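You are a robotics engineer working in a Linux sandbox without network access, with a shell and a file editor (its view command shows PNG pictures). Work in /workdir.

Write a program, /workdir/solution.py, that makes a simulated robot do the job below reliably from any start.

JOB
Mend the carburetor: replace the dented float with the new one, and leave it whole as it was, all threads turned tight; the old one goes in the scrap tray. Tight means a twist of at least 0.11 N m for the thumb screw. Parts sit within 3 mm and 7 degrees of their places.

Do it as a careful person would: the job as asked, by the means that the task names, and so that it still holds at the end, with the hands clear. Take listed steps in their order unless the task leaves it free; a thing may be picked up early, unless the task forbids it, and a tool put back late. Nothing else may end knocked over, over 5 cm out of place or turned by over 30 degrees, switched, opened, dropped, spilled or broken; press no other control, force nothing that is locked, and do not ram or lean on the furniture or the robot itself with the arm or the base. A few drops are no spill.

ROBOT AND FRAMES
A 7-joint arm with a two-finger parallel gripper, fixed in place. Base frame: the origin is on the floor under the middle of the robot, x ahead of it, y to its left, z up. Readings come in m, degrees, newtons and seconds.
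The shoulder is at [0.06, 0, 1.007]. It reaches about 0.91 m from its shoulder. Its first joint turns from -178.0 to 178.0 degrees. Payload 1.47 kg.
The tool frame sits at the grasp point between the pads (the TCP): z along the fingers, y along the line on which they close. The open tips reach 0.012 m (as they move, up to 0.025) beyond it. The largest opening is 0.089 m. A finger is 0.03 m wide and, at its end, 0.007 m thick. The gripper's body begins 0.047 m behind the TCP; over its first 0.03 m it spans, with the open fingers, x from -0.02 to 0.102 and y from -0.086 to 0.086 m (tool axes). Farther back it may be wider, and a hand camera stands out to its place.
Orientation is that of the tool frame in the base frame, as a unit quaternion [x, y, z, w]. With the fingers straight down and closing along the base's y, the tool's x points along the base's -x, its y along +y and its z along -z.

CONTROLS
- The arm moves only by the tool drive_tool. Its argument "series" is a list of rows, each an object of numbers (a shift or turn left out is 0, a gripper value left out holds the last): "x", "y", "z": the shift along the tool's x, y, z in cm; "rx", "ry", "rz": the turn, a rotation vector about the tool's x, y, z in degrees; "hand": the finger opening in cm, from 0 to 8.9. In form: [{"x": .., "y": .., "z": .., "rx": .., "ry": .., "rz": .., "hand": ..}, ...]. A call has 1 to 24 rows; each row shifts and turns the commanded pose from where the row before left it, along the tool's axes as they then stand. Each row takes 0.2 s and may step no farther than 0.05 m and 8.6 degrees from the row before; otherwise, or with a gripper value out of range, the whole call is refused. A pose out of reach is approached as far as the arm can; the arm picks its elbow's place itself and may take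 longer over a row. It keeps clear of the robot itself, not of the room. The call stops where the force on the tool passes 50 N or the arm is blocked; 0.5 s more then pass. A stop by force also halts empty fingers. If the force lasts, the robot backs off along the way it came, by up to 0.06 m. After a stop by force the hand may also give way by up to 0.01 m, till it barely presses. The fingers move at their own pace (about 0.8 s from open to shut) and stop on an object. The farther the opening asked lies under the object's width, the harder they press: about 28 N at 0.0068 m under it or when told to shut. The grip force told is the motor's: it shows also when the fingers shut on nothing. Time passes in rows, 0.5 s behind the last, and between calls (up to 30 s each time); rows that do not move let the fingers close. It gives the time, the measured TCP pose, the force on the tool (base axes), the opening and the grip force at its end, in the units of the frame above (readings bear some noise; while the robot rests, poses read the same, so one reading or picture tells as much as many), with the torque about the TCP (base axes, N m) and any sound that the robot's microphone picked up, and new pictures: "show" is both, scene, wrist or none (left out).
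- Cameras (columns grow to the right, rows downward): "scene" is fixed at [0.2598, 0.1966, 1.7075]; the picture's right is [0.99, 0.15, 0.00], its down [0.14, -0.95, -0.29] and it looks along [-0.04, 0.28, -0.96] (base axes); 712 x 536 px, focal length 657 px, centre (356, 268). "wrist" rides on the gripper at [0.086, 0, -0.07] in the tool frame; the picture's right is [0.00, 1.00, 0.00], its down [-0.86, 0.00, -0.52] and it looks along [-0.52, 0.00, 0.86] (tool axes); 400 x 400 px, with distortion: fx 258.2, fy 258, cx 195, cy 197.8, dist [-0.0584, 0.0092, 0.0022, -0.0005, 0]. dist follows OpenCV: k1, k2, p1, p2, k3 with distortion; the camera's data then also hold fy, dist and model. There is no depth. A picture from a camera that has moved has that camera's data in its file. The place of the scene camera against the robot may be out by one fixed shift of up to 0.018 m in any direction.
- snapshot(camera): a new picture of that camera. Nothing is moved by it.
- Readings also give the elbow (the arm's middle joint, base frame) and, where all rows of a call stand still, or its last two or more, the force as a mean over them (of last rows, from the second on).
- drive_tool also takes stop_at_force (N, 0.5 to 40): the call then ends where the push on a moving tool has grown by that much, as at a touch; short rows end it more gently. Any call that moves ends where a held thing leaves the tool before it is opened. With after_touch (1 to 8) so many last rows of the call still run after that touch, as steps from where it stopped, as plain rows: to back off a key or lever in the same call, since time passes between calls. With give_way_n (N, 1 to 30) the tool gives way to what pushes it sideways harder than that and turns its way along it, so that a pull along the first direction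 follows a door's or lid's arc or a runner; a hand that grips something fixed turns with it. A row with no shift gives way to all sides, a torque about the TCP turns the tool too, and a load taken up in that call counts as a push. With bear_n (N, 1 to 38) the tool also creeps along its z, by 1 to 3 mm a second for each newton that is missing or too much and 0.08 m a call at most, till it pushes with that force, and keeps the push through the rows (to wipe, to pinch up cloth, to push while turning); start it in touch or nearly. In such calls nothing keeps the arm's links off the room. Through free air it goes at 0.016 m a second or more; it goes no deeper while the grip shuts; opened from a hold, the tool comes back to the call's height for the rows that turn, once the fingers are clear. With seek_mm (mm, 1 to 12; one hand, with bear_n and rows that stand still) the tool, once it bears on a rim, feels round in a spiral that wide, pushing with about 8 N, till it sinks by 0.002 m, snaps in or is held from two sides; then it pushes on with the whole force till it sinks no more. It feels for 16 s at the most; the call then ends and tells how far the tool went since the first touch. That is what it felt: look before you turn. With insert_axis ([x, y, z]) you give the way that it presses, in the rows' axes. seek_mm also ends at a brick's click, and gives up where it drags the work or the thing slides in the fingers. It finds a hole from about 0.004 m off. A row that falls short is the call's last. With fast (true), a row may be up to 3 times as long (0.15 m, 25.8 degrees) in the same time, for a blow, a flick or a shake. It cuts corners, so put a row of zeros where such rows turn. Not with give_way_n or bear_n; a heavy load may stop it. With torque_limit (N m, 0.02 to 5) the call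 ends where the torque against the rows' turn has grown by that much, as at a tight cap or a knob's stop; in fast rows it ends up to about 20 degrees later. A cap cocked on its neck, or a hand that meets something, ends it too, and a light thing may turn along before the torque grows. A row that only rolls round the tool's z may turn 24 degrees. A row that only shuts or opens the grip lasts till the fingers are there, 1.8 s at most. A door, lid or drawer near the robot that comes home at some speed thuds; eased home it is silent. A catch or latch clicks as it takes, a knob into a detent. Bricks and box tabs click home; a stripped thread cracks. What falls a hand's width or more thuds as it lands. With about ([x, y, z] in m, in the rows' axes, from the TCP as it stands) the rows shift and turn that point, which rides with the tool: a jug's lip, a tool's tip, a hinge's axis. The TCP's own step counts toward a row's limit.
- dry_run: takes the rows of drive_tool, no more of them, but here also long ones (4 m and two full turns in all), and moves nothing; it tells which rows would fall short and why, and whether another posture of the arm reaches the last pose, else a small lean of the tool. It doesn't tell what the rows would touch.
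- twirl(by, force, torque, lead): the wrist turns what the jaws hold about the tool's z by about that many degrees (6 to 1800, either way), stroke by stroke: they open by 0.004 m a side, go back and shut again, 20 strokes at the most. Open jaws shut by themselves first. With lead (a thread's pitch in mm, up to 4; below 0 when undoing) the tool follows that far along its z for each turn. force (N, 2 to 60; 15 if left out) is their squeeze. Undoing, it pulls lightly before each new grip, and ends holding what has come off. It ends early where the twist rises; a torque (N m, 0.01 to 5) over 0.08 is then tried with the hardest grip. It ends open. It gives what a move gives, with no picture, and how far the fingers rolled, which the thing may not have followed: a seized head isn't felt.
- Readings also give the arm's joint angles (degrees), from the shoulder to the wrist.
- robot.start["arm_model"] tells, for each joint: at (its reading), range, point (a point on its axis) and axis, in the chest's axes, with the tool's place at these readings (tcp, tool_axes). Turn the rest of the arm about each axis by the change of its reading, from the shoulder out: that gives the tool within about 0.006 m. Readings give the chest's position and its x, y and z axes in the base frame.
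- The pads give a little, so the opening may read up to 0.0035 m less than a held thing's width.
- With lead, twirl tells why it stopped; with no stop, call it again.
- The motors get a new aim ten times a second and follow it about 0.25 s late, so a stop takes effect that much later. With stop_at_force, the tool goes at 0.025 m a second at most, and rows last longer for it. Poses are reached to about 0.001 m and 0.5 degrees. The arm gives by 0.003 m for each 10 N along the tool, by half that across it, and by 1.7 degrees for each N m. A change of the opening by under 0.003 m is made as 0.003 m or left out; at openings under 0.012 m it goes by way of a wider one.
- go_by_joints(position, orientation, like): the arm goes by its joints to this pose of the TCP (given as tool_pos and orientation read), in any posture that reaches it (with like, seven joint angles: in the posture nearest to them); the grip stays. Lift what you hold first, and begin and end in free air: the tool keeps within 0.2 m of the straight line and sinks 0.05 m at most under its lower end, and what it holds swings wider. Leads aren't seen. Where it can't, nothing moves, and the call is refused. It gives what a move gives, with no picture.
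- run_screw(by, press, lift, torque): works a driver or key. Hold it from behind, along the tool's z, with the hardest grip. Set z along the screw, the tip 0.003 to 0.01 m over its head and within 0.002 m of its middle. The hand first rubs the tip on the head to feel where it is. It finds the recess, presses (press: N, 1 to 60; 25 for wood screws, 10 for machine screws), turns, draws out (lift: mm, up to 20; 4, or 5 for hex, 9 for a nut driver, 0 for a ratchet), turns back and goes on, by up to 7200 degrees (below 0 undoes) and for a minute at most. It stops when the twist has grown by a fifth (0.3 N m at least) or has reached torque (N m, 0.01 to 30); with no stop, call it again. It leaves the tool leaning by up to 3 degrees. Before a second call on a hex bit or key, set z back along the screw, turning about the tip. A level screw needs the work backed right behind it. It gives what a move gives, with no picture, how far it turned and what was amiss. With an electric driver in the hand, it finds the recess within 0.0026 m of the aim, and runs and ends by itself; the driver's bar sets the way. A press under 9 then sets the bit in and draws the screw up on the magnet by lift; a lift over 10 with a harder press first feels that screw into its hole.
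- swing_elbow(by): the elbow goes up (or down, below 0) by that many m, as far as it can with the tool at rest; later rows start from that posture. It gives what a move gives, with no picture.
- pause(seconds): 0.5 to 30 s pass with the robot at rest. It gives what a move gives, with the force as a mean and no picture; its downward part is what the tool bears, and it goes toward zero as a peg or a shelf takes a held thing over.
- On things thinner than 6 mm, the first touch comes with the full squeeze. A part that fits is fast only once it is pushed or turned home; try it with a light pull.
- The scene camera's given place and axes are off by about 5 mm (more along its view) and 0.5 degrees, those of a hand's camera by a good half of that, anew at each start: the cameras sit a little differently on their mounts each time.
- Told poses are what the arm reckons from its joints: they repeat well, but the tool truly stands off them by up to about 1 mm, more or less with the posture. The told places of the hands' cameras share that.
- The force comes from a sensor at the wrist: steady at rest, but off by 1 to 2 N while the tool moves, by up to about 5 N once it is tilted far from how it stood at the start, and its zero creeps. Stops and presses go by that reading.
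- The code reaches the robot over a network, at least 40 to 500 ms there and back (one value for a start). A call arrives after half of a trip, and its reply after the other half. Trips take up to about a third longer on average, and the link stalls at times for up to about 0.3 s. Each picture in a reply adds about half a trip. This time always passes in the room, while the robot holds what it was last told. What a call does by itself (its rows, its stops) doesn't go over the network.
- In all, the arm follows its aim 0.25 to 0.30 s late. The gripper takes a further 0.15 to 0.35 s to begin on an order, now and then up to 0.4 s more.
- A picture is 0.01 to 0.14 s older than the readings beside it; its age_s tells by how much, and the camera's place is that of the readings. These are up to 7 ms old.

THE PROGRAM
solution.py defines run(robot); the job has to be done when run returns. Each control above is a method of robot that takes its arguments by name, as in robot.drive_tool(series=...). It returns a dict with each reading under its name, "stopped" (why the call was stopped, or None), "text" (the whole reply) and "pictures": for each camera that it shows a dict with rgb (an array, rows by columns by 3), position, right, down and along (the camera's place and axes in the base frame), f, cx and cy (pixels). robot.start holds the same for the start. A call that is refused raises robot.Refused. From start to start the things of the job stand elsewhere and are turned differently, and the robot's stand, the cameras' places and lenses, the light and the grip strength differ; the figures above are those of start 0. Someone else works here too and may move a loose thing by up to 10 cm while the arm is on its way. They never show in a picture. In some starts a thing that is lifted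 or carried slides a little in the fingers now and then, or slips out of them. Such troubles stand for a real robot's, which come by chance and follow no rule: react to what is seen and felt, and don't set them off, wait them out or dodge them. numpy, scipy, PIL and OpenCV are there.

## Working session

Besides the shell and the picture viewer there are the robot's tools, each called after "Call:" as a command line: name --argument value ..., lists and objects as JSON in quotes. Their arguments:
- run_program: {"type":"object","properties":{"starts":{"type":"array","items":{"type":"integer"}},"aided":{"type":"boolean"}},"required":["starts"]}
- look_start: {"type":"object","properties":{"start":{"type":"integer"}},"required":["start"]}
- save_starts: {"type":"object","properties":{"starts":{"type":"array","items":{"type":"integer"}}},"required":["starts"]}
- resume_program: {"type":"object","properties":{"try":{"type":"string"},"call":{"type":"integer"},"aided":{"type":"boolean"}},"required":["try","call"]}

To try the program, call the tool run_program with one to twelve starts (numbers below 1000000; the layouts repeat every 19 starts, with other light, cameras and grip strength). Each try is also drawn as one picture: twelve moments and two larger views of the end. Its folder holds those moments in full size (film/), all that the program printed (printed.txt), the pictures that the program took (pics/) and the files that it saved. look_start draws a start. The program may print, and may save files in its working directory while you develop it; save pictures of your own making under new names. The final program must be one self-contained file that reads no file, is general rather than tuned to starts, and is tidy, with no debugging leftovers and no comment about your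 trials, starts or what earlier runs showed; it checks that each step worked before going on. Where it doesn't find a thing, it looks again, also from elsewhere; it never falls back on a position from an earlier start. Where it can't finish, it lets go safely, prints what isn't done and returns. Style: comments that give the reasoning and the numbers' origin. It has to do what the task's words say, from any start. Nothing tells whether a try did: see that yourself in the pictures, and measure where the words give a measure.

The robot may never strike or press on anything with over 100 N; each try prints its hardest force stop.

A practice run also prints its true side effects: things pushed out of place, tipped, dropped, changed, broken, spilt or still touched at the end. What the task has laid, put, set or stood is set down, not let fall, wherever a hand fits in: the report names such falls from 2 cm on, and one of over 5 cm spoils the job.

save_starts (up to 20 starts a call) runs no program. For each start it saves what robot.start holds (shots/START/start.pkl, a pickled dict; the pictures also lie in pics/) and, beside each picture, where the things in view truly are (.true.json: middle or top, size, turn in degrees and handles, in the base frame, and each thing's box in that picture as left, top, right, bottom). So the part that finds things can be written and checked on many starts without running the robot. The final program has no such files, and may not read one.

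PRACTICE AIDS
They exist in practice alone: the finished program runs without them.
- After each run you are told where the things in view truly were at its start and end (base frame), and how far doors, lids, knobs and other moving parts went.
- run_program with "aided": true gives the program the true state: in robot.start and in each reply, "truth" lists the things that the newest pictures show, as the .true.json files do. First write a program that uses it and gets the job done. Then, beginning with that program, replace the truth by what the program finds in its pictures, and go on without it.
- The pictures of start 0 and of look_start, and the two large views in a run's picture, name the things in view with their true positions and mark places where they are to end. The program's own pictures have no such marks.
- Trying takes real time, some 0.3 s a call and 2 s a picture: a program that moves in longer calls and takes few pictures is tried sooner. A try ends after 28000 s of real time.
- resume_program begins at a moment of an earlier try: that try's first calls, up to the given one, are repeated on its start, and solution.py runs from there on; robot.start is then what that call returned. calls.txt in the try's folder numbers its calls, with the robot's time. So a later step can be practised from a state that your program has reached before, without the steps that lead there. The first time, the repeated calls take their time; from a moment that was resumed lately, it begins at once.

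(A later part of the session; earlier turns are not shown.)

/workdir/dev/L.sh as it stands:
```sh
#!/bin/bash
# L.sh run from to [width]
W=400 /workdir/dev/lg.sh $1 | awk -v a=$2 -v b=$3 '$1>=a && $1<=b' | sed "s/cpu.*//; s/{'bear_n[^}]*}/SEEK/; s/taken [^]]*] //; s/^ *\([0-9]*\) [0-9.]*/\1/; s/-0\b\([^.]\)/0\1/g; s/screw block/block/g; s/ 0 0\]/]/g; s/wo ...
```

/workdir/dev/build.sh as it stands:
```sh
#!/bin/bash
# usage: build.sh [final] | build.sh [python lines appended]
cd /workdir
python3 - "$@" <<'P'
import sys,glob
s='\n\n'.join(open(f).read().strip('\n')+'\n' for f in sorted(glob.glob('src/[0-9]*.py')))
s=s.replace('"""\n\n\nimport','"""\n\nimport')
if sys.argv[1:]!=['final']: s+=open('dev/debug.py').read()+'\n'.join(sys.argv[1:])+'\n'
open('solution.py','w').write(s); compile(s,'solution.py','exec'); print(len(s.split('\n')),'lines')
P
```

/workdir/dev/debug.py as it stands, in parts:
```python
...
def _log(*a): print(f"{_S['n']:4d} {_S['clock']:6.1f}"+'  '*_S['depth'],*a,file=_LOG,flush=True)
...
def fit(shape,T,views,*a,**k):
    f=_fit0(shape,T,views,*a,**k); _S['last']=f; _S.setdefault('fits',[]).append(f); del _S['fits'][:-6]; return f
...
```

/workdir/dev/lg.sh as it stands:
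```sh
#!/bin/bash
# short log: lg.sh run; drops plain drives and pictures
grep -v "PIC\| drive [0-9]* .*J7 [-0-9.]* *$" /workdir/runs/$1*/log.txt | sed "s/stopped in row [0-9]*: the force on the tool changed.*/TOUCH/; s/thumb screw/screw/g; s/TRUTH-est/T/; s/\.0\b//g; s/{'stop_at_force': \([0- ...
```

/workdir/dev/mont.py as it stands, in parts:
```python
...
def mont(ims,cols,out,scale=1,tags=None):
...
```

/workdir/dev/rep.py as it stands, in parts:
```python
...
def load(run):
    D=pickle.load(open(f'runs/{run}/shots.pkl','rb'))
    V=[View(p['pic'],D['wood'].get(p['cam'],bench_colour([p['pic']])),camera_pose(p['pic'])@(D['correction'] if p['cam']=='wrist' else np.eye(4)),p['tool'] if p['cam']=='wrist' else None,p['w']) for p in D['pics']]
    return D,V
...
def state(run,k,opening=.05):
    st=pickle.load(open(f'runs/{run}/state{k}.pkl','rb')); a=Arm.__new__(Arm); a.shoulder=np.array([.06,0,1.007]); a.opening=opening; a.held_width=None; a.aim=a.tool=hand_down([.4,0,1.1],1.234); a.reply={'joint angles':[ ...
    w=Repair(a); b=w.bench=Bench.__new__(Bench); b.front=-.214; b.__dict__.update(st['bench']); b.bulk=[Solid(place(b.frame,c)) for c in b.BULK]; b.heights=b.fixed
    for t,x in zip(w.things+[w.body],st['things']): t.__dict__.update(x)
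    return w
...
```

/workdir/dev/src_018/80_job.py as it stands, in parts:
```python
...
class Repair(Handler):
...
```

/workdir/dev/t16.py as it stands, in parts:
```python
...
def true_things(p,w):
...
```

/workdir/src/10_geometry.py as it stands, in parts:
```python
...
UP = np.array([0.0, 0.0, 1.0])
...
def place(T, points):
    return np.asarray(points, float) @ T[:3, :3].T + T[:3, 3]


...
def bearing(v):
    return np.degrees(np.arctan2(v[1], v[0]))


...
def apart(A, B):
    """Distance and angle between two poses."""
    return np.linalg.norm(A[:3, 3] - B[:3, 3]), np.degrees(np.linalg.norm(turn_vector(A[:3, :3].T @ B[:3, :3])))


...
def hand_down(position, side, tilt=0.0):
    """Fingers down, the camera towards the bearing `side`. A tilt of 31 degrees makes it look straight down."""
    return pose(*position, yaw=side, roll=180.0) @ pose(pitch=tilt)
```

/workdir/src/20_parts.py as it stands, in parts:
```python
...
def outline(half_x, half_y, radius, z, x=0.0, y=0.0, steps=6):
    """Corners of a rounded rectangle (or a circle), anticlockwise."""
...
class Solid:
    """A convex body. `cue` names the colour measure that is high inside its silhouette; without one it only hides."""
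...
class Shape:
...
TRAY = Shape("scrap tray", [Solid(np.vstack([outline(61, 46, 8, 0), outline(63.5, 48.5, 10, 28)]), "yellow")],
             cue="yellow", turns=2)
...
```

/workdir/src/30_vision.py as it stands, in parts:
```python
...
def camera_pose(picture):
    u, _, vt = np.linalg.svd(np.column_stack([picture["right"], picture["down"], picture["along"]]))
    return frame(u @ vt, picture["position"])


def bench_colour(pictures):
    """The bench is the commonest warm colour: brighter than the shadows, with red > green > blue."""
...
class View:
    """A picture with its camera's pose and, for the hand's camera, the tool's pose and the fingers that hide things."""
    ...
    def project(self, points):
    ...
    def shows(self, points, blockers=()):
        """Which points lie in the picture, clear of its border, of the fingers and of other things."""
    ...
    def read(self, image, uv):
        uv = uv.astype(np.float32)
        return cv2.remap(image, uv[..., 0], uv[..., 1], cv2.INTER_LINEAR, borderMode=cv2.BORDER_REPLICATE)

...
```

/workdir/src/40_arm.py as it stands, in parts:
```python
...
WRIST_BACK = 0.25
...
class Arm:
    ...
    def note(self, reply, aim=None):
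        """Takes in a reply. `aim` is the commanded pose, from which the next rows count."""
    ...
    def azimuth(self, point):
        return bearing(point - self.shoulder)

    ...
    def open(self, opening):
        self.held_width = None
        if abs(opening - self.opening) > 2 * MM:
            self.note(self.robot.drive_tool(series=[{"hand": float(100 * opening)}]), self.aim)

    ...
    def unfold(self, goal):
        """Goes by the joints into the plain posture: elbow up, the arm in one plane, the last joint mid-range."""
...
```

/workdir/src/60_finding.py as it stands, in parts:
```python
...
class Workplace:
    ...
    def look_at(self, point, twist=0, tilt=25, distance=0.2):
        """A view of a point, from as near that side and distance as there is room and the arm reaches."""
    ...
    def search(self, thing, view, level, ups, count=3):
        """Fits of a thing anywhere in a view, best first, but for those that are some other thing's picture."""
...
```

View /workdir/v/m.png

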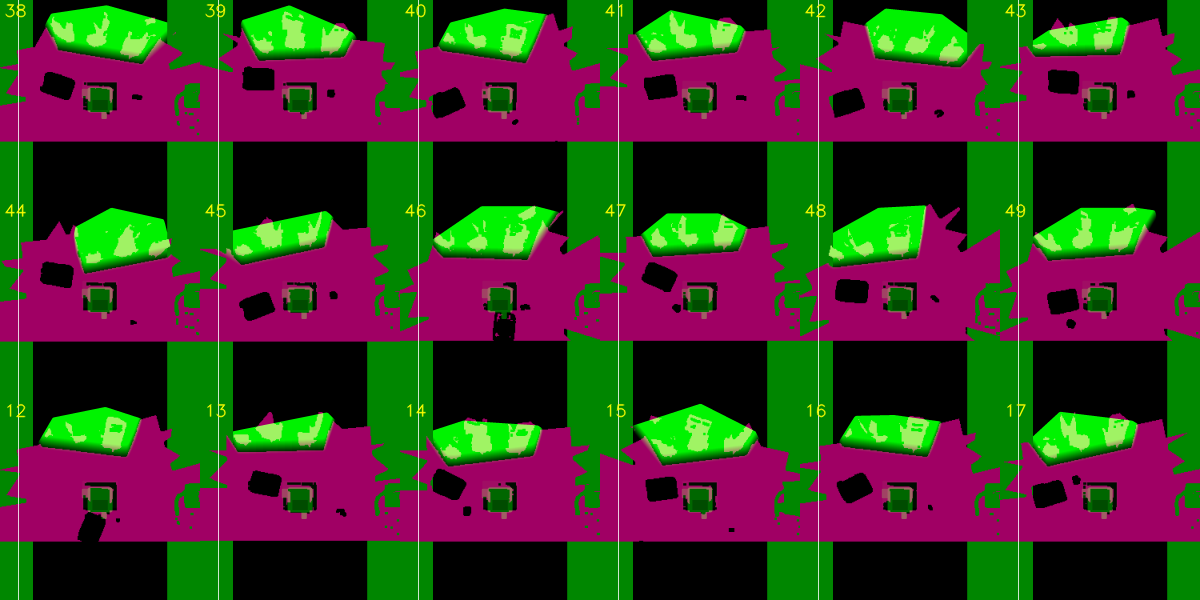

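```bash
cd /workdir && ls runs/021_start38/pics | head -3; cat > dev/t19.py <<'P'
import sys,warnings,json; warnings.simplefilter('ignore'); sys.argv=['x']
exec(open('dev/rep.py').read())
from PIL import Image
ims=[];lab=[]
for r in ['021_start38','021_start39','021_start46','021_start49','018_start15','018_start12']:
    C=pickle.load(open(f'runs/{r}/state1.pkl','rb'))['bench']['frame']
    f=sorted(glob.glob(f'runs/{r}/pics/*scene.png'))[0]; j=json.load(open(f[:-4]+'.json')); j['rgb']=np.array(Image.open(f).convert('RGB'))
    v=View(j,bench_colour([j]),camera_pose(j))
    x,y=np.meshgrid(np.arange(-.55,.85,.0035),np.arange(.55,-.3,-.0035))
    im=cv2.remap(j['rgb'],*np.moveaxis(v.project(place(C,np.dstack([x,y,0*x-.115]))).astype(np.float32),2,0),cv2.INTER_LINEAR)
    for xx in (-.41,.335): im[:,int((xx+.55)/.0035)]=(0,255,255)
    im[int((.55-.4)/.0035)]=(0,255,255); ims.append(im); lab.append(r[9:])
mont(ims,3,'v/m.png',1,lab)
P
python3 dev/t19.py; python3 - <<'P'
import re,glob,numpy as np,collections
S=collections.Counter(); ex=collections.defaultdict(list)
for f in sorted(glob.glob('/workdir/runs/0[12][168]_*/log.txt')):
    if '011' in f: continue
    name=None; last=None
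    for l in open(f):
        m=re.search(r'> pick (.*)',l)
        if m: name=m[1].strip(); last=None
        m=re.search(r'^ *(\d+).*= regard +\[([^\]]*)\] taken \[([^\]]*)\] .*TRUTH-est \[([^\]]*)\] yaw \S+ tilt (\d+)',l)
        if m:
            a,b=[np.array(x.replace('|','').split(),float) for x in (m[2],m[3])]; e=np.array(m[4].split(),float)
            slid=np.linalg.norm(a[:3]-b[:3]); turned=np.abs((a[3:]-b[3:]+180)%360-180).max()>3
            k=(name,'turned' if turned else 'slid' if slid>.1 else 'same','ok' if np.linalg.norm(e)<3.3 else 'BAD')
            S[k]+=1
            if k[1]=='turned' or k[2]=='BAD':
                if last!=k: ex[k].append(f"{f[15:17]}_{f[23:25]}:{m[1]} d{slid:.0f} e{e.round().astype(int).tolist()} t{m[5]}".replace(', ',','))
            last=k
for k in sorted(S): print(*k,S[k],' | '.join(ex[k][:4]))
P
```

```text
000_scene.json
000_scene.png
000_wrist.json
air horn same BAD 1 18_7/:119 d0 e[1,0,-3] t2
air horn same ok 67 
air horn slid ok 9 
baffle same BAD 1 21_45:329 d0 e[-4,-1,1] t0
baffle same ok 210 
dented float same BAD 3 21_40:254 d0 e[3,-3,-9] t13 | 21_40:276 d0 e[1,0,-10] t3
dented float same ok 40 
dented float slid BAD 3 21_40:273 d4 e[4,-5,-11] t12 | 21_40:294 d2 e[-1,-2,-8] t13 | 21_41:460 d3 e[-2,1,2] t0
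dented float slid ok 2 
dented float turned BAD 6 16_5/:167 d8 e[-1,0,7] t0 | 18_14:240 d9 e[1,1,6] t0 | 21_39:330 d5 e[-2,2,5] t0 | 21_40:297 d9 e[0,-1,-3] t3
dented float turned ok 4 21_40:252 d10 e[0,0,-2] t3 | 21_40:271 d9 e[0,0,-3] t3 | 21_40:292 d9 e[0,-1,-3] t3 | 21_42:473 d2 e[1,0,-1] t0
new float same ok 53 
new float slid BAD 1 21_48:256 d2 e[0,2,3] t0
new float slid ok 11 
thumb screw same BAD 21 18_12:55 d0 e[1,0,3] t4 | 18_12:90 d0 e[1,1,3] t1 | 18_12:95 d0 e[0,1,4] t1 | 18_15:90 d0 e[1,0,4] t1
thumb screw same ok 173 
thumb screw slid BAD 10 18_18:281 d4 e[3,0,0] t0 | 18_9/:492 d2 e[-1,3,2] t105 | 21_38:510 d5 e[2,-2,3] t0 | 21_39:113 d4 e[0,-1,4] t90
thumb screw slid ok 13 
thumb screw turned ok 4 18_11:90 d0 e[-1,-1,-1] t1 | 18_12:53 d1 e[0,1,2] t0 | 18_13:381 d2 e[0,0,0] t9 | 21_38:512 d5 e[1,-2,1] t0
```

View /workdir/v/m.png

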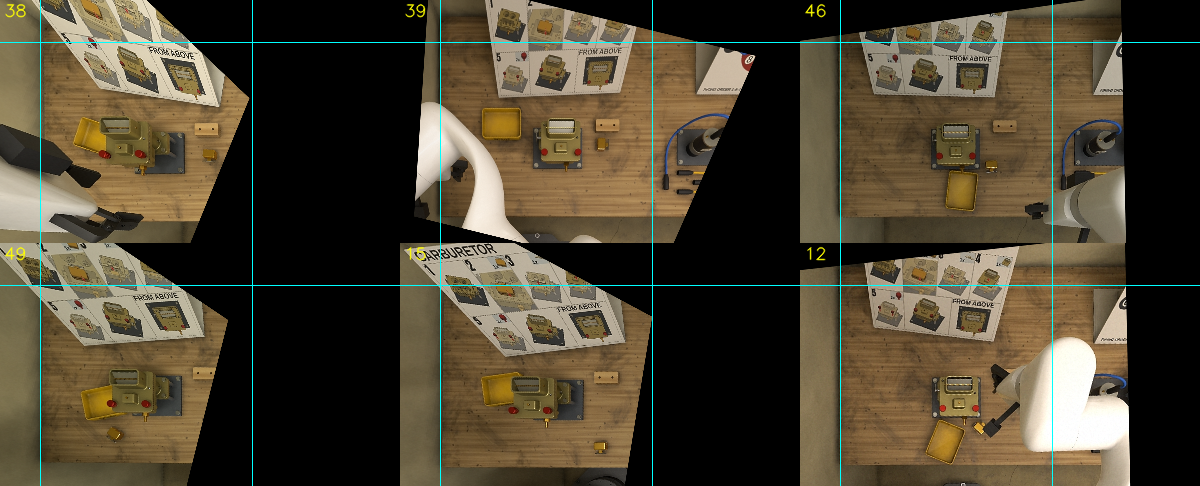

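```bash
cd /workdir && dev/L.sh 021_start41 119 410 200 | grep "plan\|dry\|!!\|refine\|go_by" | cut -c1-200 | awk '{k=$0; sub(/^[0-9]+ /,"",k); if(c[substr(k,1,50)]++<1) print}' | head -30; echo; dev/L.sh 021_start39 48 200 200 | grep "plan\|!!\|refine\|regard\|lower" | head -24; echo;  dev/L.sh 021_start38 432 512 200 | grep "plan\|!!\|dry" | head -12
```

```text
123 !! put Parking Trouble it slipped out of the fingers
132 = refine air horn [-9.5 8.3 -115 | 59.6] sup 0.48 seen 0.31 col 0.38 T [-13. 3.7 119.9] yaw 56 tilt 5 
144 = refine air horn [-19.3 10.3 3.8 | 56.3 -3.1 -4] sup 0.88 seen 0.82 col 0.62 T [-1.6 1.8 1.2] yaw 56 tilt 5 
153 = refine scrap tray [-180.8 60.3 -115 | -171.1] sup 0.64 seen 0.81 col 0.80 T [-2.9 2.8 0.2] yaw 9 tilt 0 
154 = plan air horn Parking grip [0 31 39.6 | 0 0 180] cost 0+7+3 tool [-48.5 27.3 41 | 56.3 -3.1 176] to [185 -84 -75.4 | 0 0 180] open 0.06 -> Parking 
184 = refine air horn [186.7 -116.4 -115 | 0.2] sup 0.90 seen 0.98 col 0.61 T [-0.7 1.7 0.9] yaw 0 tilt 0 
202 = refine baffle [56.2 -36.6 7.3 | 28.7 0 90] sup 0.70 seen 0.99 col 0.84 T [-0.7 2.3 -0.1] yaw 29 tilt 90 
214 = refine baffle [56.3 -36.7 7 | 28.9 0 90] sup 0.70 seen 1.00 col 0.83 T [-0.8 2.3 0.3] yaw 29 tilt 90 
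218 dry (row 3: the arm is stretched; short by 0.057 m and 36 degrees; no clear posture reaches the last pose from here; it does 
219 dry (row 2: the arm is stretched; short by 0.004 m and 2 degrees; no clear posture reaches the last pose from here)
224 dry (row 1: the arm is stretched; short by 0.015 m and 12 degrees; no clear posture reaches the last pose from here; it do
225 dry (row 2: the arm is stretched; short by 0.062 m and 47 degrees; no clear posture reaches the last pose from here; it
229 = refine baffle [-105.8 212.1 -117.6 | -173.8 0 -180] sup 0.48 seen 0.78 col 0.97 
241 = refine baffle [56.2 -36.9 6.7 | 29 0 90] sup 0.68 seen 0.99 col 0.76 T [-0.7 2.6 0.5] yaw 29 tilt 90 
251 = refine baffle [385.1 -26.7 -114.7 | 87.3 -0.9 104.3] sup 0.49 seen 0.90 col 0.72 
263 = refine baffle [-73.2 9.9 -107.2 | 89.5 2.1 138.4] sup 0.69 seen 0.69 col 0.85 T [129. -42.6 112.9] yaw 29 tilt 90 
272 = refine baffle [56.2 -36.4 7 | 28.9 0 90] sup 0.75 seen 0.88 col 0.77 T [-0.7 2. 0.2] yaw 29 tilt 90 
284 = refine baffle [56 -36.6 6.8 | 29 0 90] sup 0.74 seen 1.00 col 0.80 T [-0.5 2.2 0.4] yaw 29 tilt 90 
288 dry (row 3: the arm is stretched; short by 0.046 m and 35 degrees; no clear posture reaches the last pose from here; it does 
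289 dry (row 3: the arm is stretched; short by 0.064 m and 39 degrees; no clear posture reaches the last pose from here)
294 dry (row 1: the arm is stretched; short by 0.025 m and 20 degrees; no clear posture reaches the last pose from here; it do
299 = refine baffle [97.8 233.7 -103 | -174] sup 0.48 seen 1.00 col 0.94 
312 = refine baffle [56.3 -36.6 7.4 | 28.9 0 90] sup 0.74 seen 1.00 col 0.84 T [-0.8 2.3 -0.1] yaw 29 tilt 90 
321 = refine baffle [-76.5 25.2 -103 | 90.3] sup 0.48 seen 0.71 col 0.50 T [131. -57.8 112.2] yaw 29 tilt 90 
333 = refine baffle [55.9 -36.5 7.1 | 28.9 0 90] sup 0.74 seen 0.96 col 0.76 T [-0.4 2.2 0.1] yaw 29 tilt 90 
343 = refine baffle [72 40.6 -103.7 | -90 0 90] sup 0.51 seen 0.67 col 0.91 
344 = plan baffle Parking grip [0 20.1 9 | -90 90 0] cost 26.3+2+0 tool [60.5 -44.3 27.1 | 118.9 0 -180] to [-175.6 -102.9 -87.9 | 118.9 0 -180] open 0.034 -> Anywhere 
374 = refine baffle [-179.9 -96.1 -108 | 28.7 0 90] sup 0.97 seen 1.00 col 0.74 T [-0.2 1.9 0.2] yaw 29 tilt 90 
384 = plan dented float Bin grip [0 3 15.9 | 90 0 180] cost 0+8+0 tool [-0.2 -30.5 -3.1 | 90.5 0 -180] to [-182.1 63 -84.8 | 114.5 0 -180] open 0.047 -> Bin 
394 dry (row 2: joint 1 at its end (1 is at the shoulder); short by 0.069 m and 8 degrees; another posture of the arm reaches the

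50 !! put Seat Trouble it slipped out of the fingers
68 = refine screw [314.3 -186.1 -105.2 | 70.8 -90 175.5] sup 0.80 seen 1.00 col 0.93 T [-1.8 0.3 1. ] yaw 157 tilt 90 
69 = plan screw Seat grip [19 -5.1 -10 | -105 0 90] cost 46.3+26+2 tool [305.6 -193.2 -86.2 | 156.3 15 -180] to [168.4 -65.1 -85.5 | 9 0 180] open 0.044 -> Layover 
85 = regard [-0.1 10 20.3 | 180 75 90] (0.65 [-0. 1. 0.9] 0) (0.66 [-0. 1. 1.] 1.1) T [0.2 0.2 1.2] yaw 9 tilt 90 
87 = regard [-0.1 10 20.3 | 180 75 90] (0.75 [-0. 0.2 1.2] 0) (0.75 [-0. 0.2 1.3] 2) T [ 1.2 -0.5 1.7] yaw 9 tilt 90 
89 = lower Layover True gap -0.2 target [170 -75 -105.2 | -171 -75 -90] 
100 = refine screw [169.6 -76.4 -105.2 | -170.7 -75 -90] sup 0.78 seen 1.00 col 0.95 T [-0.6 0.5 1.1] yaw 9 tilt 90 
101 = plan screw Seat grip [-18 0 15.2 | 180 30 180] cost 37.5+62+31 tool [172.1 -91.3 -87.2 | 99.3 -60 -180] to [204.8 106.8 -69.8 | 44.9 30 180] open 0.032 -> Seat 
110 !! put Seat Cramped there is no room to put the screw down
113 = regard [-10.9 0 24.5 | -180 -30 -180] (0.95 [-2.4 0.1 2.8] 0) (0.93 [-4.7 0.2 5.3] -1.5) T [ 0. -0.6 3.9] yaw 9 tilt 90 
115 = regard [-11.3 0 24.9 | 180 -30 -180] (0.95 [-2.8 0.3 3.2] 0) (0.97 [-3.8 0.3 4.5] -1.7) T [ 0. -0.2 4.6] yaw 9 tilt 90 
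117 = lower Anywhere True gap -4 target [160 -65 -105.2 | 74.8 89.8 155.7] 
128 = refine screw [161.1 -66.8 -105.2 | 75.3 89.8 155.6] sup 0.77 seen 1.00 col 0.96 T [-1.1 0.9 1. ] yaw 9 tilt 90 
129 = plan screw Seat grip [-18 0 15.2 | 180 30 180] cost 37.5+63+31 tool [163.7 -81.8 -87.2 | 99.8 -60.2 179.8] to [204.8 106.8 -69.8 | 44.9 30 180] open 0.032 -> Seat 
137 !! put Seat Cramped there is no room to put the screw down
140 = regard [-11.4 0 25.8 | -180 -30 -180] (0.89 [-3.5 0.2 3.8] 0) (0.97 [-5. 0.2 5.5] -2.2) T [ 0. -0.3 5.5] yaw 10 tilt 90 
142 = regard [-10.9 0 25.2 | -180 -30 -180] (0.97 [-3. 0.2 3.1] 0) (0.97 [-4. 0.2 4.6] -2.5) T [-0.4 -0.7 4.9] yaw 10 tilt 90 
144 = lower Anywhere True gap -3.4 target [160 -65 -105.2 | 65.7 89.7 145.8] 
155 = refine screw [159.4 -67.2 -105.2 | 66.7 89.7 145.8] sup 0.75 seen 1.00 col 0.95 T [-1.1 0.3 1. ] yaw 10 tilt 90 
156 = plan screw Seat grip [-18 0 15.2 | 180 30 180] cost 37.5+63+31 tool [162.2 -82.2 -87.2 | 101.1 -60.2 179.7] to [204.8 106.8 -69.8 | 44.9 30 180] open 0.032 -> Seat 
169 = regard [-9.6 0 25.3 | 180 -30 -180] (0.82 [-1. 1. 3.1] 0) (0.83 [-1. 1. 3.2] -1) T [2.2 2.8 1.1] yaw -85 tilt 0 
171 = regard [-9.9 0 25.6 | -180 -30 -180] (0.88 [-1.3 0.7 3.4] 0) (0.88 [-1.3 0.7 3.4] 0.1) T [2.2 2.8 0.8] yaw -85 tilt 0 
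174 = regard [-10 0 25.8 | 180 -30 -180] (0.78 [-1.4 0.8 3.6] 0) (0.78 [-0.7 0.8 2.9] 0.8) T [3. 2.6 1.8] yaw -86 tilt 1 
175 = lower Seat True gap 0.8 target [191.8 93.7 -85 | -135.3] 

434 !! put Thread Trouble it slipped out of the fingers
455 = plan screw Thread grip [-15.2 0 -21 | 0 60 0] cost 52.5+60+17 tool [149.7 38.2 -88 | 85.3 -60 180] to [-85.5 -129.8 -83.9 | 161.5 15 -180] open 0.032 -> Layover 
484 dry (row 3: the arm would meet the robot's body; short by 0.006 m and 43 degrees; another posture of the arm reaches the last po
485 dry (row 3: the arm would meet the robot's body; short by 0.006 m and 31 degrees; another posture of the arm reaches the last po
486 dry (row 2: the arm would meet the robot's body; short by 0.003 m and 17 degrees; another posture of the arm reaches the last
487 dry (row 3: joint 6, 7 at its end (1 is at the shoulder); short by 0.047 m and 38 degrees; another posture of the arm reaches
488 dry (row 7: joint 6, 7 at its end (1 is at the shoulder); short by 0.106 m and 43 degrees; no clear posture reaches the last 
490 dry (row 6: the arm is stretched; short by 0.094 m and 25 degrees; another posture of the arm reaches the last pose)
492 = plan screw Thread grip [-18 0 15.2 | 180 30 180] cost 37.5+62+34 tool [-60.5 -139.5 -87.2 | 161.5 -60 -180] to [209.6 94.1 -62.8 | -0.4 30 180] open 0.032 -> Seat 
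502 dry (row 4: joint 6, 7 at its end (1 is at the shoulder); short by 0.04 m and 20 degrees; another posture of the arm reach
502 !! put Seat Trouble the arm cannot put the screw down like that
503 dry (row 3: joint 6 at its end (1 is at the shoulder); short by 0.087 m and 24 degrees; another posture of the arm reaches th
```

```bash
cd /workdir && cat > dev/x1.py <<'P'
def _exp(self):
    arm=self.arm; R=arm.robot.r; C=self.bench.frame
    def st(tag):
        r=arm.reply; w=place(arm.tool,(0,0,-WRIST_BACK))-arm.shoulder; n=np.cross(UP,w); n/=np.linalg.norm(n)
        _log('##',tag,'J',np.array(r['joint angles']).round(),'az %.0f off %.0f'%(bearing(w),1000*(np.array(r['elbow'])-arm.shoulder)@n),'z %.0f'%(1000*r['elbow'][2]),'err',(arm.tool-arm.aim)[:3,3]*1000,'%.1f'%apart(arm.tool,arm.aim)[1])
    st('start')
    for rep in range(2):
      for x,y,tw,ti in [(-.14,-.13,75,5),(-.14,-.13,-75,5),(.17,.09,-130,0),(-.2,.05,130,0),(.2,-.1,0,25),(-.18,-.11,140,0),(0,0,-100,0)]:
        try: self.look_at(place(C,(x,y,-.11)),tw,ti,.22)
        except Trouble as e: _log('##',e)
        st(f'{x} {y} {tw}')
        if rep:
            aim=arm.aim; o=R.swing_elbow(by=0.3); arm.note(o); arm.aim=aim; st('   swung %s %.1f'%((o['stopped'] or '')[:60],o['clock']-_S['clock'])); arm.aim=arm.tool
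      arm.unfold(hand_down(C[:3,3]+.27*UP,arm.azimuth(C[:3,3]))); st('unfolded')
    _log('##',o['text'][:400])
_st1=Repair.steps
Repair.steps=lambda self:_st1(self)[:1]+[('x',lambda:_exp(self))]
P
dev/build.sh "$(cat dev/x1.py)"
```

```text
2026 lines
```

Call:
run_program --starts '[39,41]' --aided true

```text
start 39: the program ran to its end; ended at 194 s after 102 calls; force stops 0; side effects: none; picture: runs/022_start39/film.png
truly, at the start (base frame, m): new float middle [0.496, -0.225, 0.73], turned 178.0 degrees; air horn middle [0.466, -0.07, 0.854], turned -90.0 degrees; thumb screw middle [0.426, -0.02, 0.843], turned -90.0 degrees; thumb screw middle [0.426, -0.12, 0.843], turned -90.0 degrees; scrap top [0.563, 0.122, 0.724], turned -90.0 degrees; scrap tray middle [0.563, 0.122, 0.734], turned -90.0 degrees
truly, at the end (base frame, m): new float middle [0.496, -0.225, 0.73], turned 178.0 degrees; air horn middle [0.466, -0.07, 0.854], turned -90.0 degrees; thumb screw middle [0.426, -0.02, 0.843], turned -90.0 degrees; thumb screw middle [0.426, -0.12, 0.843], turned -90.0 degrees; scrap top [0.563, 0.122, 0.724], turned -90.0 degrees; leaflet middle [0.765, -0.072, 0.853], turned -87.0 degrees; screw block middle [0.56, -0.24, 0.729], turned -90.0 degrees; scrap tray middle [0.563, 0.122, 0.734], turned -90.0 degrees

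start 41: the program ran to its end; ended at 192 s after 100 calls; force stops 0; side effects: none; picture: runs/022_start41/film.png
truly, at the start (base frame, m): new float middle [0.521, 0.211, 0.73], turned 131.0 degrees; air horn middle [0.379, 0.351, 0.854], turned -45.0 degrees; thumb screw middle [0.315, 0.358, 0.843], turned -45.0 degrees; thumb screw middle [0.386, 0.287, 0.843], turned -45.0 degrees; scrap top [0.293, 0.523, 0.724], turned -36.0 degrees; coil lead middle [0.683, 0.083, 0.816]; lead boot middle [0.723, 0.03, 0.865], turned -45.0 degrees; lead boot middle [0.575, 0.016, 0.729], turned -46.0 degrees
truly, at the end (base frame, m): new float middle [0.521, 0.211, 0.73], turned 131.0 degrees; air horn middle [0.379, 0.351, 0.854], turned -45.0 degrees; thumb screw middle [0.315, 0.358, 0.843], turned -45.0 degrees; thumb screw middle [0.386, 0.287, 0.843], turned -45.0 degrees; scrap top [0.293, 0.523, 0.724], turned -36.0 degrees; screw block middle [0.566, 0.297, 0.729], turned -45.0 degrees; scrap tray middle [0.293, 0.523, 0.734], turned -36.0 degrees; leaflet middle [0.572, 0.596, 0.853], turned -39.0 degrees
```

```bash
cd /workdir && grep -h "## " runs/022_start*/log.txt | grep -v STEP | cut -c13-170 | sed 's/\. / /g; s/  */ /g'
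```

```text
## start J [-102 -53 74 120 40 85 101.] az -6 off 218 z 1196 err [-0.1 -0.2 -0 ] 0.1
## -0.14 -0.13 75 J [ -7 -27 24 163 23 43 -92.] az 13 off 52 z 1289 err [ 0.4 -0.2 0.1] 0.3
## -0.14 -0.13 -75 J [-26 -34 44 163 26 44 55.] az 15 off 113 z 1272 err [0 0.2 0.2] 0.1
## 0.17 0.09 -130 J [-51 22 25 111 -13 49 136.] az -28 off -40 z 1260 err [ 0.1 -0.2 0.2] 0.1
## -0.2 0.05 130 J [ -37 14 56 130 -16 44 -116.] az 18 off -54 z 1285 err [-0.2 -0.2 -0.2] 0.2
## 0.2 -0.1 0 J [-79 -16 49 162 56 8 -40.] az -41 off 61 z 1298 err [-0.4 0.4 -0 ] 0.1
## -0.18 -0.11 140 J [ -15 -29 42 161 27 45 -157.] az 24 off 96 z 1281 err [-0 0.1 0.4] 0.0
## 0 0 -100 J [-98 -28 75 135 33 57 66.] az -18 off 135 z 1271 err [ 0 -0.3 -0.6] 0.1
## unfolded J [-10 -13 -0 108 -0 85 0.] az -10 off -0 z 1304 err [0 0 0.] 0.0
## -0.14 -0.13 75 J [ 19 -26 -5 164 5 40 -78.] az 13 off -13 z 1293 err [-0.3 0.3 0.5] 0.3
## swung 1.3 J [ 19 -26 -5 164 5 40 -78.] az 13 off -13 z 1293 err [-0.3 0.3 0.5] 0.3
## -0.14 -0.13 -75 J [-17 -30 34 163 17 42 62.] az 15 off 83 z 1283 err [ 0.2 0.4 -0.2] 0.1
## swung 1.4 J [ -9 -28 26 164 10 41 67.] az 15 off 60 z 1289 err [0.5 0.2 0 ] 0.1
## 0.17 0.09 -130 J [-37 21 9 112 -5 48 131.] az -28 off -14 z 1263 err [-0.2 -0.1 -0 ] 0.2
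## swung 1.3 J [-37 21 9 112 -5 48 131.] az -28 off -14 z 1263 err [-0.2 -0.1 -0 ] 0.2
## -0.2 0.05 130 J [ -15 9 34 130 -8 43 -122.] az 19 off -25 z 1290 err [-0.7 -0.1 -0.2] 0.1
## swung 1.3 J [ -15 9 34 130 -8 43 -122.] az 19 off -25 z 1290 err [-0.7 -0.1 -0.2] 0.1
## 0.2 -0.1 0 J [-61 -14 28 164 36 4 -26.] az -42 off 32 z 1303 err [-0.1 -0 0 ] 0.1
## swung 1.3 J [-61 -14 28 164 36 4 -26.] az -42 off 32 z 1303 err [-0.1 -0 0 ] 0.1
## -0.18 -0.11 140 J [ 1 -25 25 162 15 42 -148.] az 24 off 51 z 1293 err [-0 -0.2 0 ] 0.1
## swung 1.3 J [ 1 -25 25 162 15 42 -148.] az 24 off 51 z 1293 err [-0.1 -0.2 0 ] 0.1
## 0 0 -100 J [-88 -18 67 136 21 53 75.] az -18 off 86 z 1291 err [-0.4 -0.2 0.3] 0.1
## swung 1.4 J [-80 -14 60 137 15 51 80.] az -18 off 61 z 1298 err [-0 0.2 -0.3] 0.1
## unfolded J [-10 -13 0 108 -0 85 -0.] az -10 off -0 z 1304 err [0 0 0.] 0.0
## clock: 191.0
## start J [-58 -31 96 108 23 76 117.] az 50 off 128 z 1256 err [-0 -0 -0.1] 0.1
## -0.14 -0.13 75 J [ 30 -8 41 146 16 39 -86.] az 70 off 27 z 1303 err [ 0.1 -0.1 -0 ] 0.1
## -0.14 -0.13 -75 J [ -3 -18 74 145 20 41 60.] az 71 off 89 z 1290 err [-0.1 0.1 -0.2] 0.2
## 0.17 0.09 -130 J [-104 -42 121 102 41 61 102.] az 28 off 130 z 1206 err [-0.2 -0.1 0.1] 0.1
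## -0.2 0.05 130 J [ -83 -27 150 107 17 51 -139.] az 70 off 55 z 1248 err [ 0.5 0.1 -0.2] 0.1
## 0.2 -0.1 0 J [-140 13 150 163 -36 4 26.] az 19 off -32 z 1303 err [ 0.1 0.1 -0.1] 0.0
## -0.18 -0.11 140 J [ -24 15 100 142 -22 43 -120.] az 77 off -75 z 1292 err [-0.2 -0.1 0 ] 0.1
## 0 0 -100 J [-83 -6 121 123 6 54 86.] az 39 off 24 z 1296 err [ 0.2 0.4 -0 ] 0.3
## unfolded J [17 -1 31 95 0 85 -0.] az 48 off 2 z 1301 err [0 0 0.] 0.0
## -0.14 -0.13 75 J [ 38 -7 34 146 14 39 -85.] az 70 off 21 z 1303 err [-0.5 -0.2 0.6] 0.2
## swung 1.2 J [ 38 -7 34 146 14 39 -85.] az 70 off 21 z 1303 err [-0.5 -0.2 0.7] 0.2
## -0.14 -0.13 -75 J [ 11 -11 60 146 7 39 69.] az 71 off 49 z 1300 err [0.3 0.2 0 ] 0.1
## swung 1.2 J [ 11 -11 60 146 7 39 69.] az 71 off 49 z 1300 err [0.3 0.2 0 ] 0.1
## 0.17 0.09 -130 J [ -1 30 34 104 -20 53 141.] az 28 off -64 z 1239 err [-0.2 -0.8 -0 ] 0.1
## swung 1.4 J [ 6 28 25 104 -14 52 137.] az 28 off -46 z 1244 err [ 0 -0.9 -0 ] 0.1
## -0.2 0.05 130 J [ 14 51 72 104 -53 67 -95.] az 70 off -170 z 1178 err [ 0.1 0.5 -0.6] 0.2
## swung 2.1 J [ 59 24 12 107 -6 50 -124.] az 70 off -20 z 1253 err [-0 0.1 -0.3] 0.2
## 0.2 -0.1 0 J [ 15 -12 7 165 10 2 -8.] az 19 off 8 z 1304 err [ 0.3 0.1 -0 ] 0.1
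## swung 1.3 J [ 15 -12 7 165 10 2 -8.] az 19 off 8 z 1304 err [ 0.3 0.1 -0 ] 0.1
## -0.18 -0.11 140 J [ 76 -3 1 143 0 40 -137.] az 77 off 1 z 1302 err [-0.3 -0.4 -0 ] 0.0
## swung 1.2 J [ 76 -3 1 143 0 40 -137.] az 77 off 1 z 1302 err [-0.3 -0.4 -0.1] 0.0
## 0 0 -100 J [ 39 3 0 123 0 54 91.] az 39 off -0 z 1297 err [-0.1 0.1 0 ] 0.2
## swung 1.3 J [ 39 3 0 123 0 54 91.] az 39 off -0 z 1297 err [-0.1 0.1 0 ] 0.2
## unfolded J [41 -1 7 95 0 85 0.] az 48 off 1 z 1301 err [0 0 0.] 0.0
## clock: 189.1
```

```bash
cd /workdir && cat > dev/t20.py <<'P'
import sys,warnings,os; warnings.simplefilter('ignore'); args=sys.argv[1:]; sys.argv=['x']
exec(open('dev/t16.py').read().split('def job')[0].split("sys.argv=['x']")[1])
data=[]
for r in ['021_start38','021_start40','021_start42','021_start43','021_start46','018_start10','018_start12','018_start13','018_start14','018_start9']:
    D,V=load(r); w=state(r,1); got=[]
    for p,v in zip(D['pics'],V):
        if p['cam']!='wrist' or not ('tray' in p['tag'] or 'Bin' in p['tag']): continue
        for sh,T,t in true_things(p,w):
            if sh is TRAY and v.shows(place(T,sh.points),w.bench.bulk).mean()>.6: got.append((v,T,w.bench.bulk))
    data+=got[:8]
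print(len(data))
for cue in ('yellow','any'):
  for hx,top,bx in [(63.5,28,61),(64.5,28,62),(64.5,26.5,64.5),(65,28,65),(65,26.5,65),(64.5,28,64.5),(65.5,27,64)]:
    S=Shape('t',[Solid(np.vstack([outline(bx,bx-15,8,0),outline(hx,hx-15,10,top)]),cue)],cue='yellow',turns=2)
    F=[(fit(S,T,[v],blockers=b),T) for v,T,b in data]
    print(cue,hx,top,bx,np.percentile([f.support for f,T in F],[5,25,50]).round(2),'err',np.percentile([apart(f.pose,T)[0]*1000 for f,T in F],[50,90]).round(1))
P
OMP_NUM_THREADS=1 python3 dev/t20.py
```

```text
80
yellow 63.5 28 61 [0.55 0.66 0.77] err [2.4 3.7]
yellow 64.5 28 62 [0.59 0.68 0.76] err [2.4 3.6]
yellow 64.5 26.5 64.5 [0.61 0.68 0.78] err [2.4 4.3]
yellow 65 28 65 [0.54 0.62 0.69] err [2.7 4.8]
yellow 65 26.5 65 [0.58 0.64 0.74] err [2.7 4.8]
yellow 64.5 28 64.5 [0.57 0.64 0.73] err [2.5 4.1]
yellow 65.5 27 64 [0.57 0.63 0.71] err [2.1 3.9]
any 63.5 28 61 [0.58 0.77 0.9 ] err [2.6 3.5]
any 64.5 28 62 [0.6  0.72 0.79] err [2.1 3.5]
any 64.5 26.5 64.5 [0.66 0.77 0.83] err [1.8 3.1]
any 65 28 65 [0.6  0.7  0.78] err [1.7 3.7]
any 65 26.5 65 [0.61 0.71 0.78] err [1.7 3.4]
any 64.5 28 64.5 [0.61 0.67 0.75] err [1.8 3.2]
any 65.5 27 64 [0.62 0.7  0.79] err [1.6 3.9]
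```

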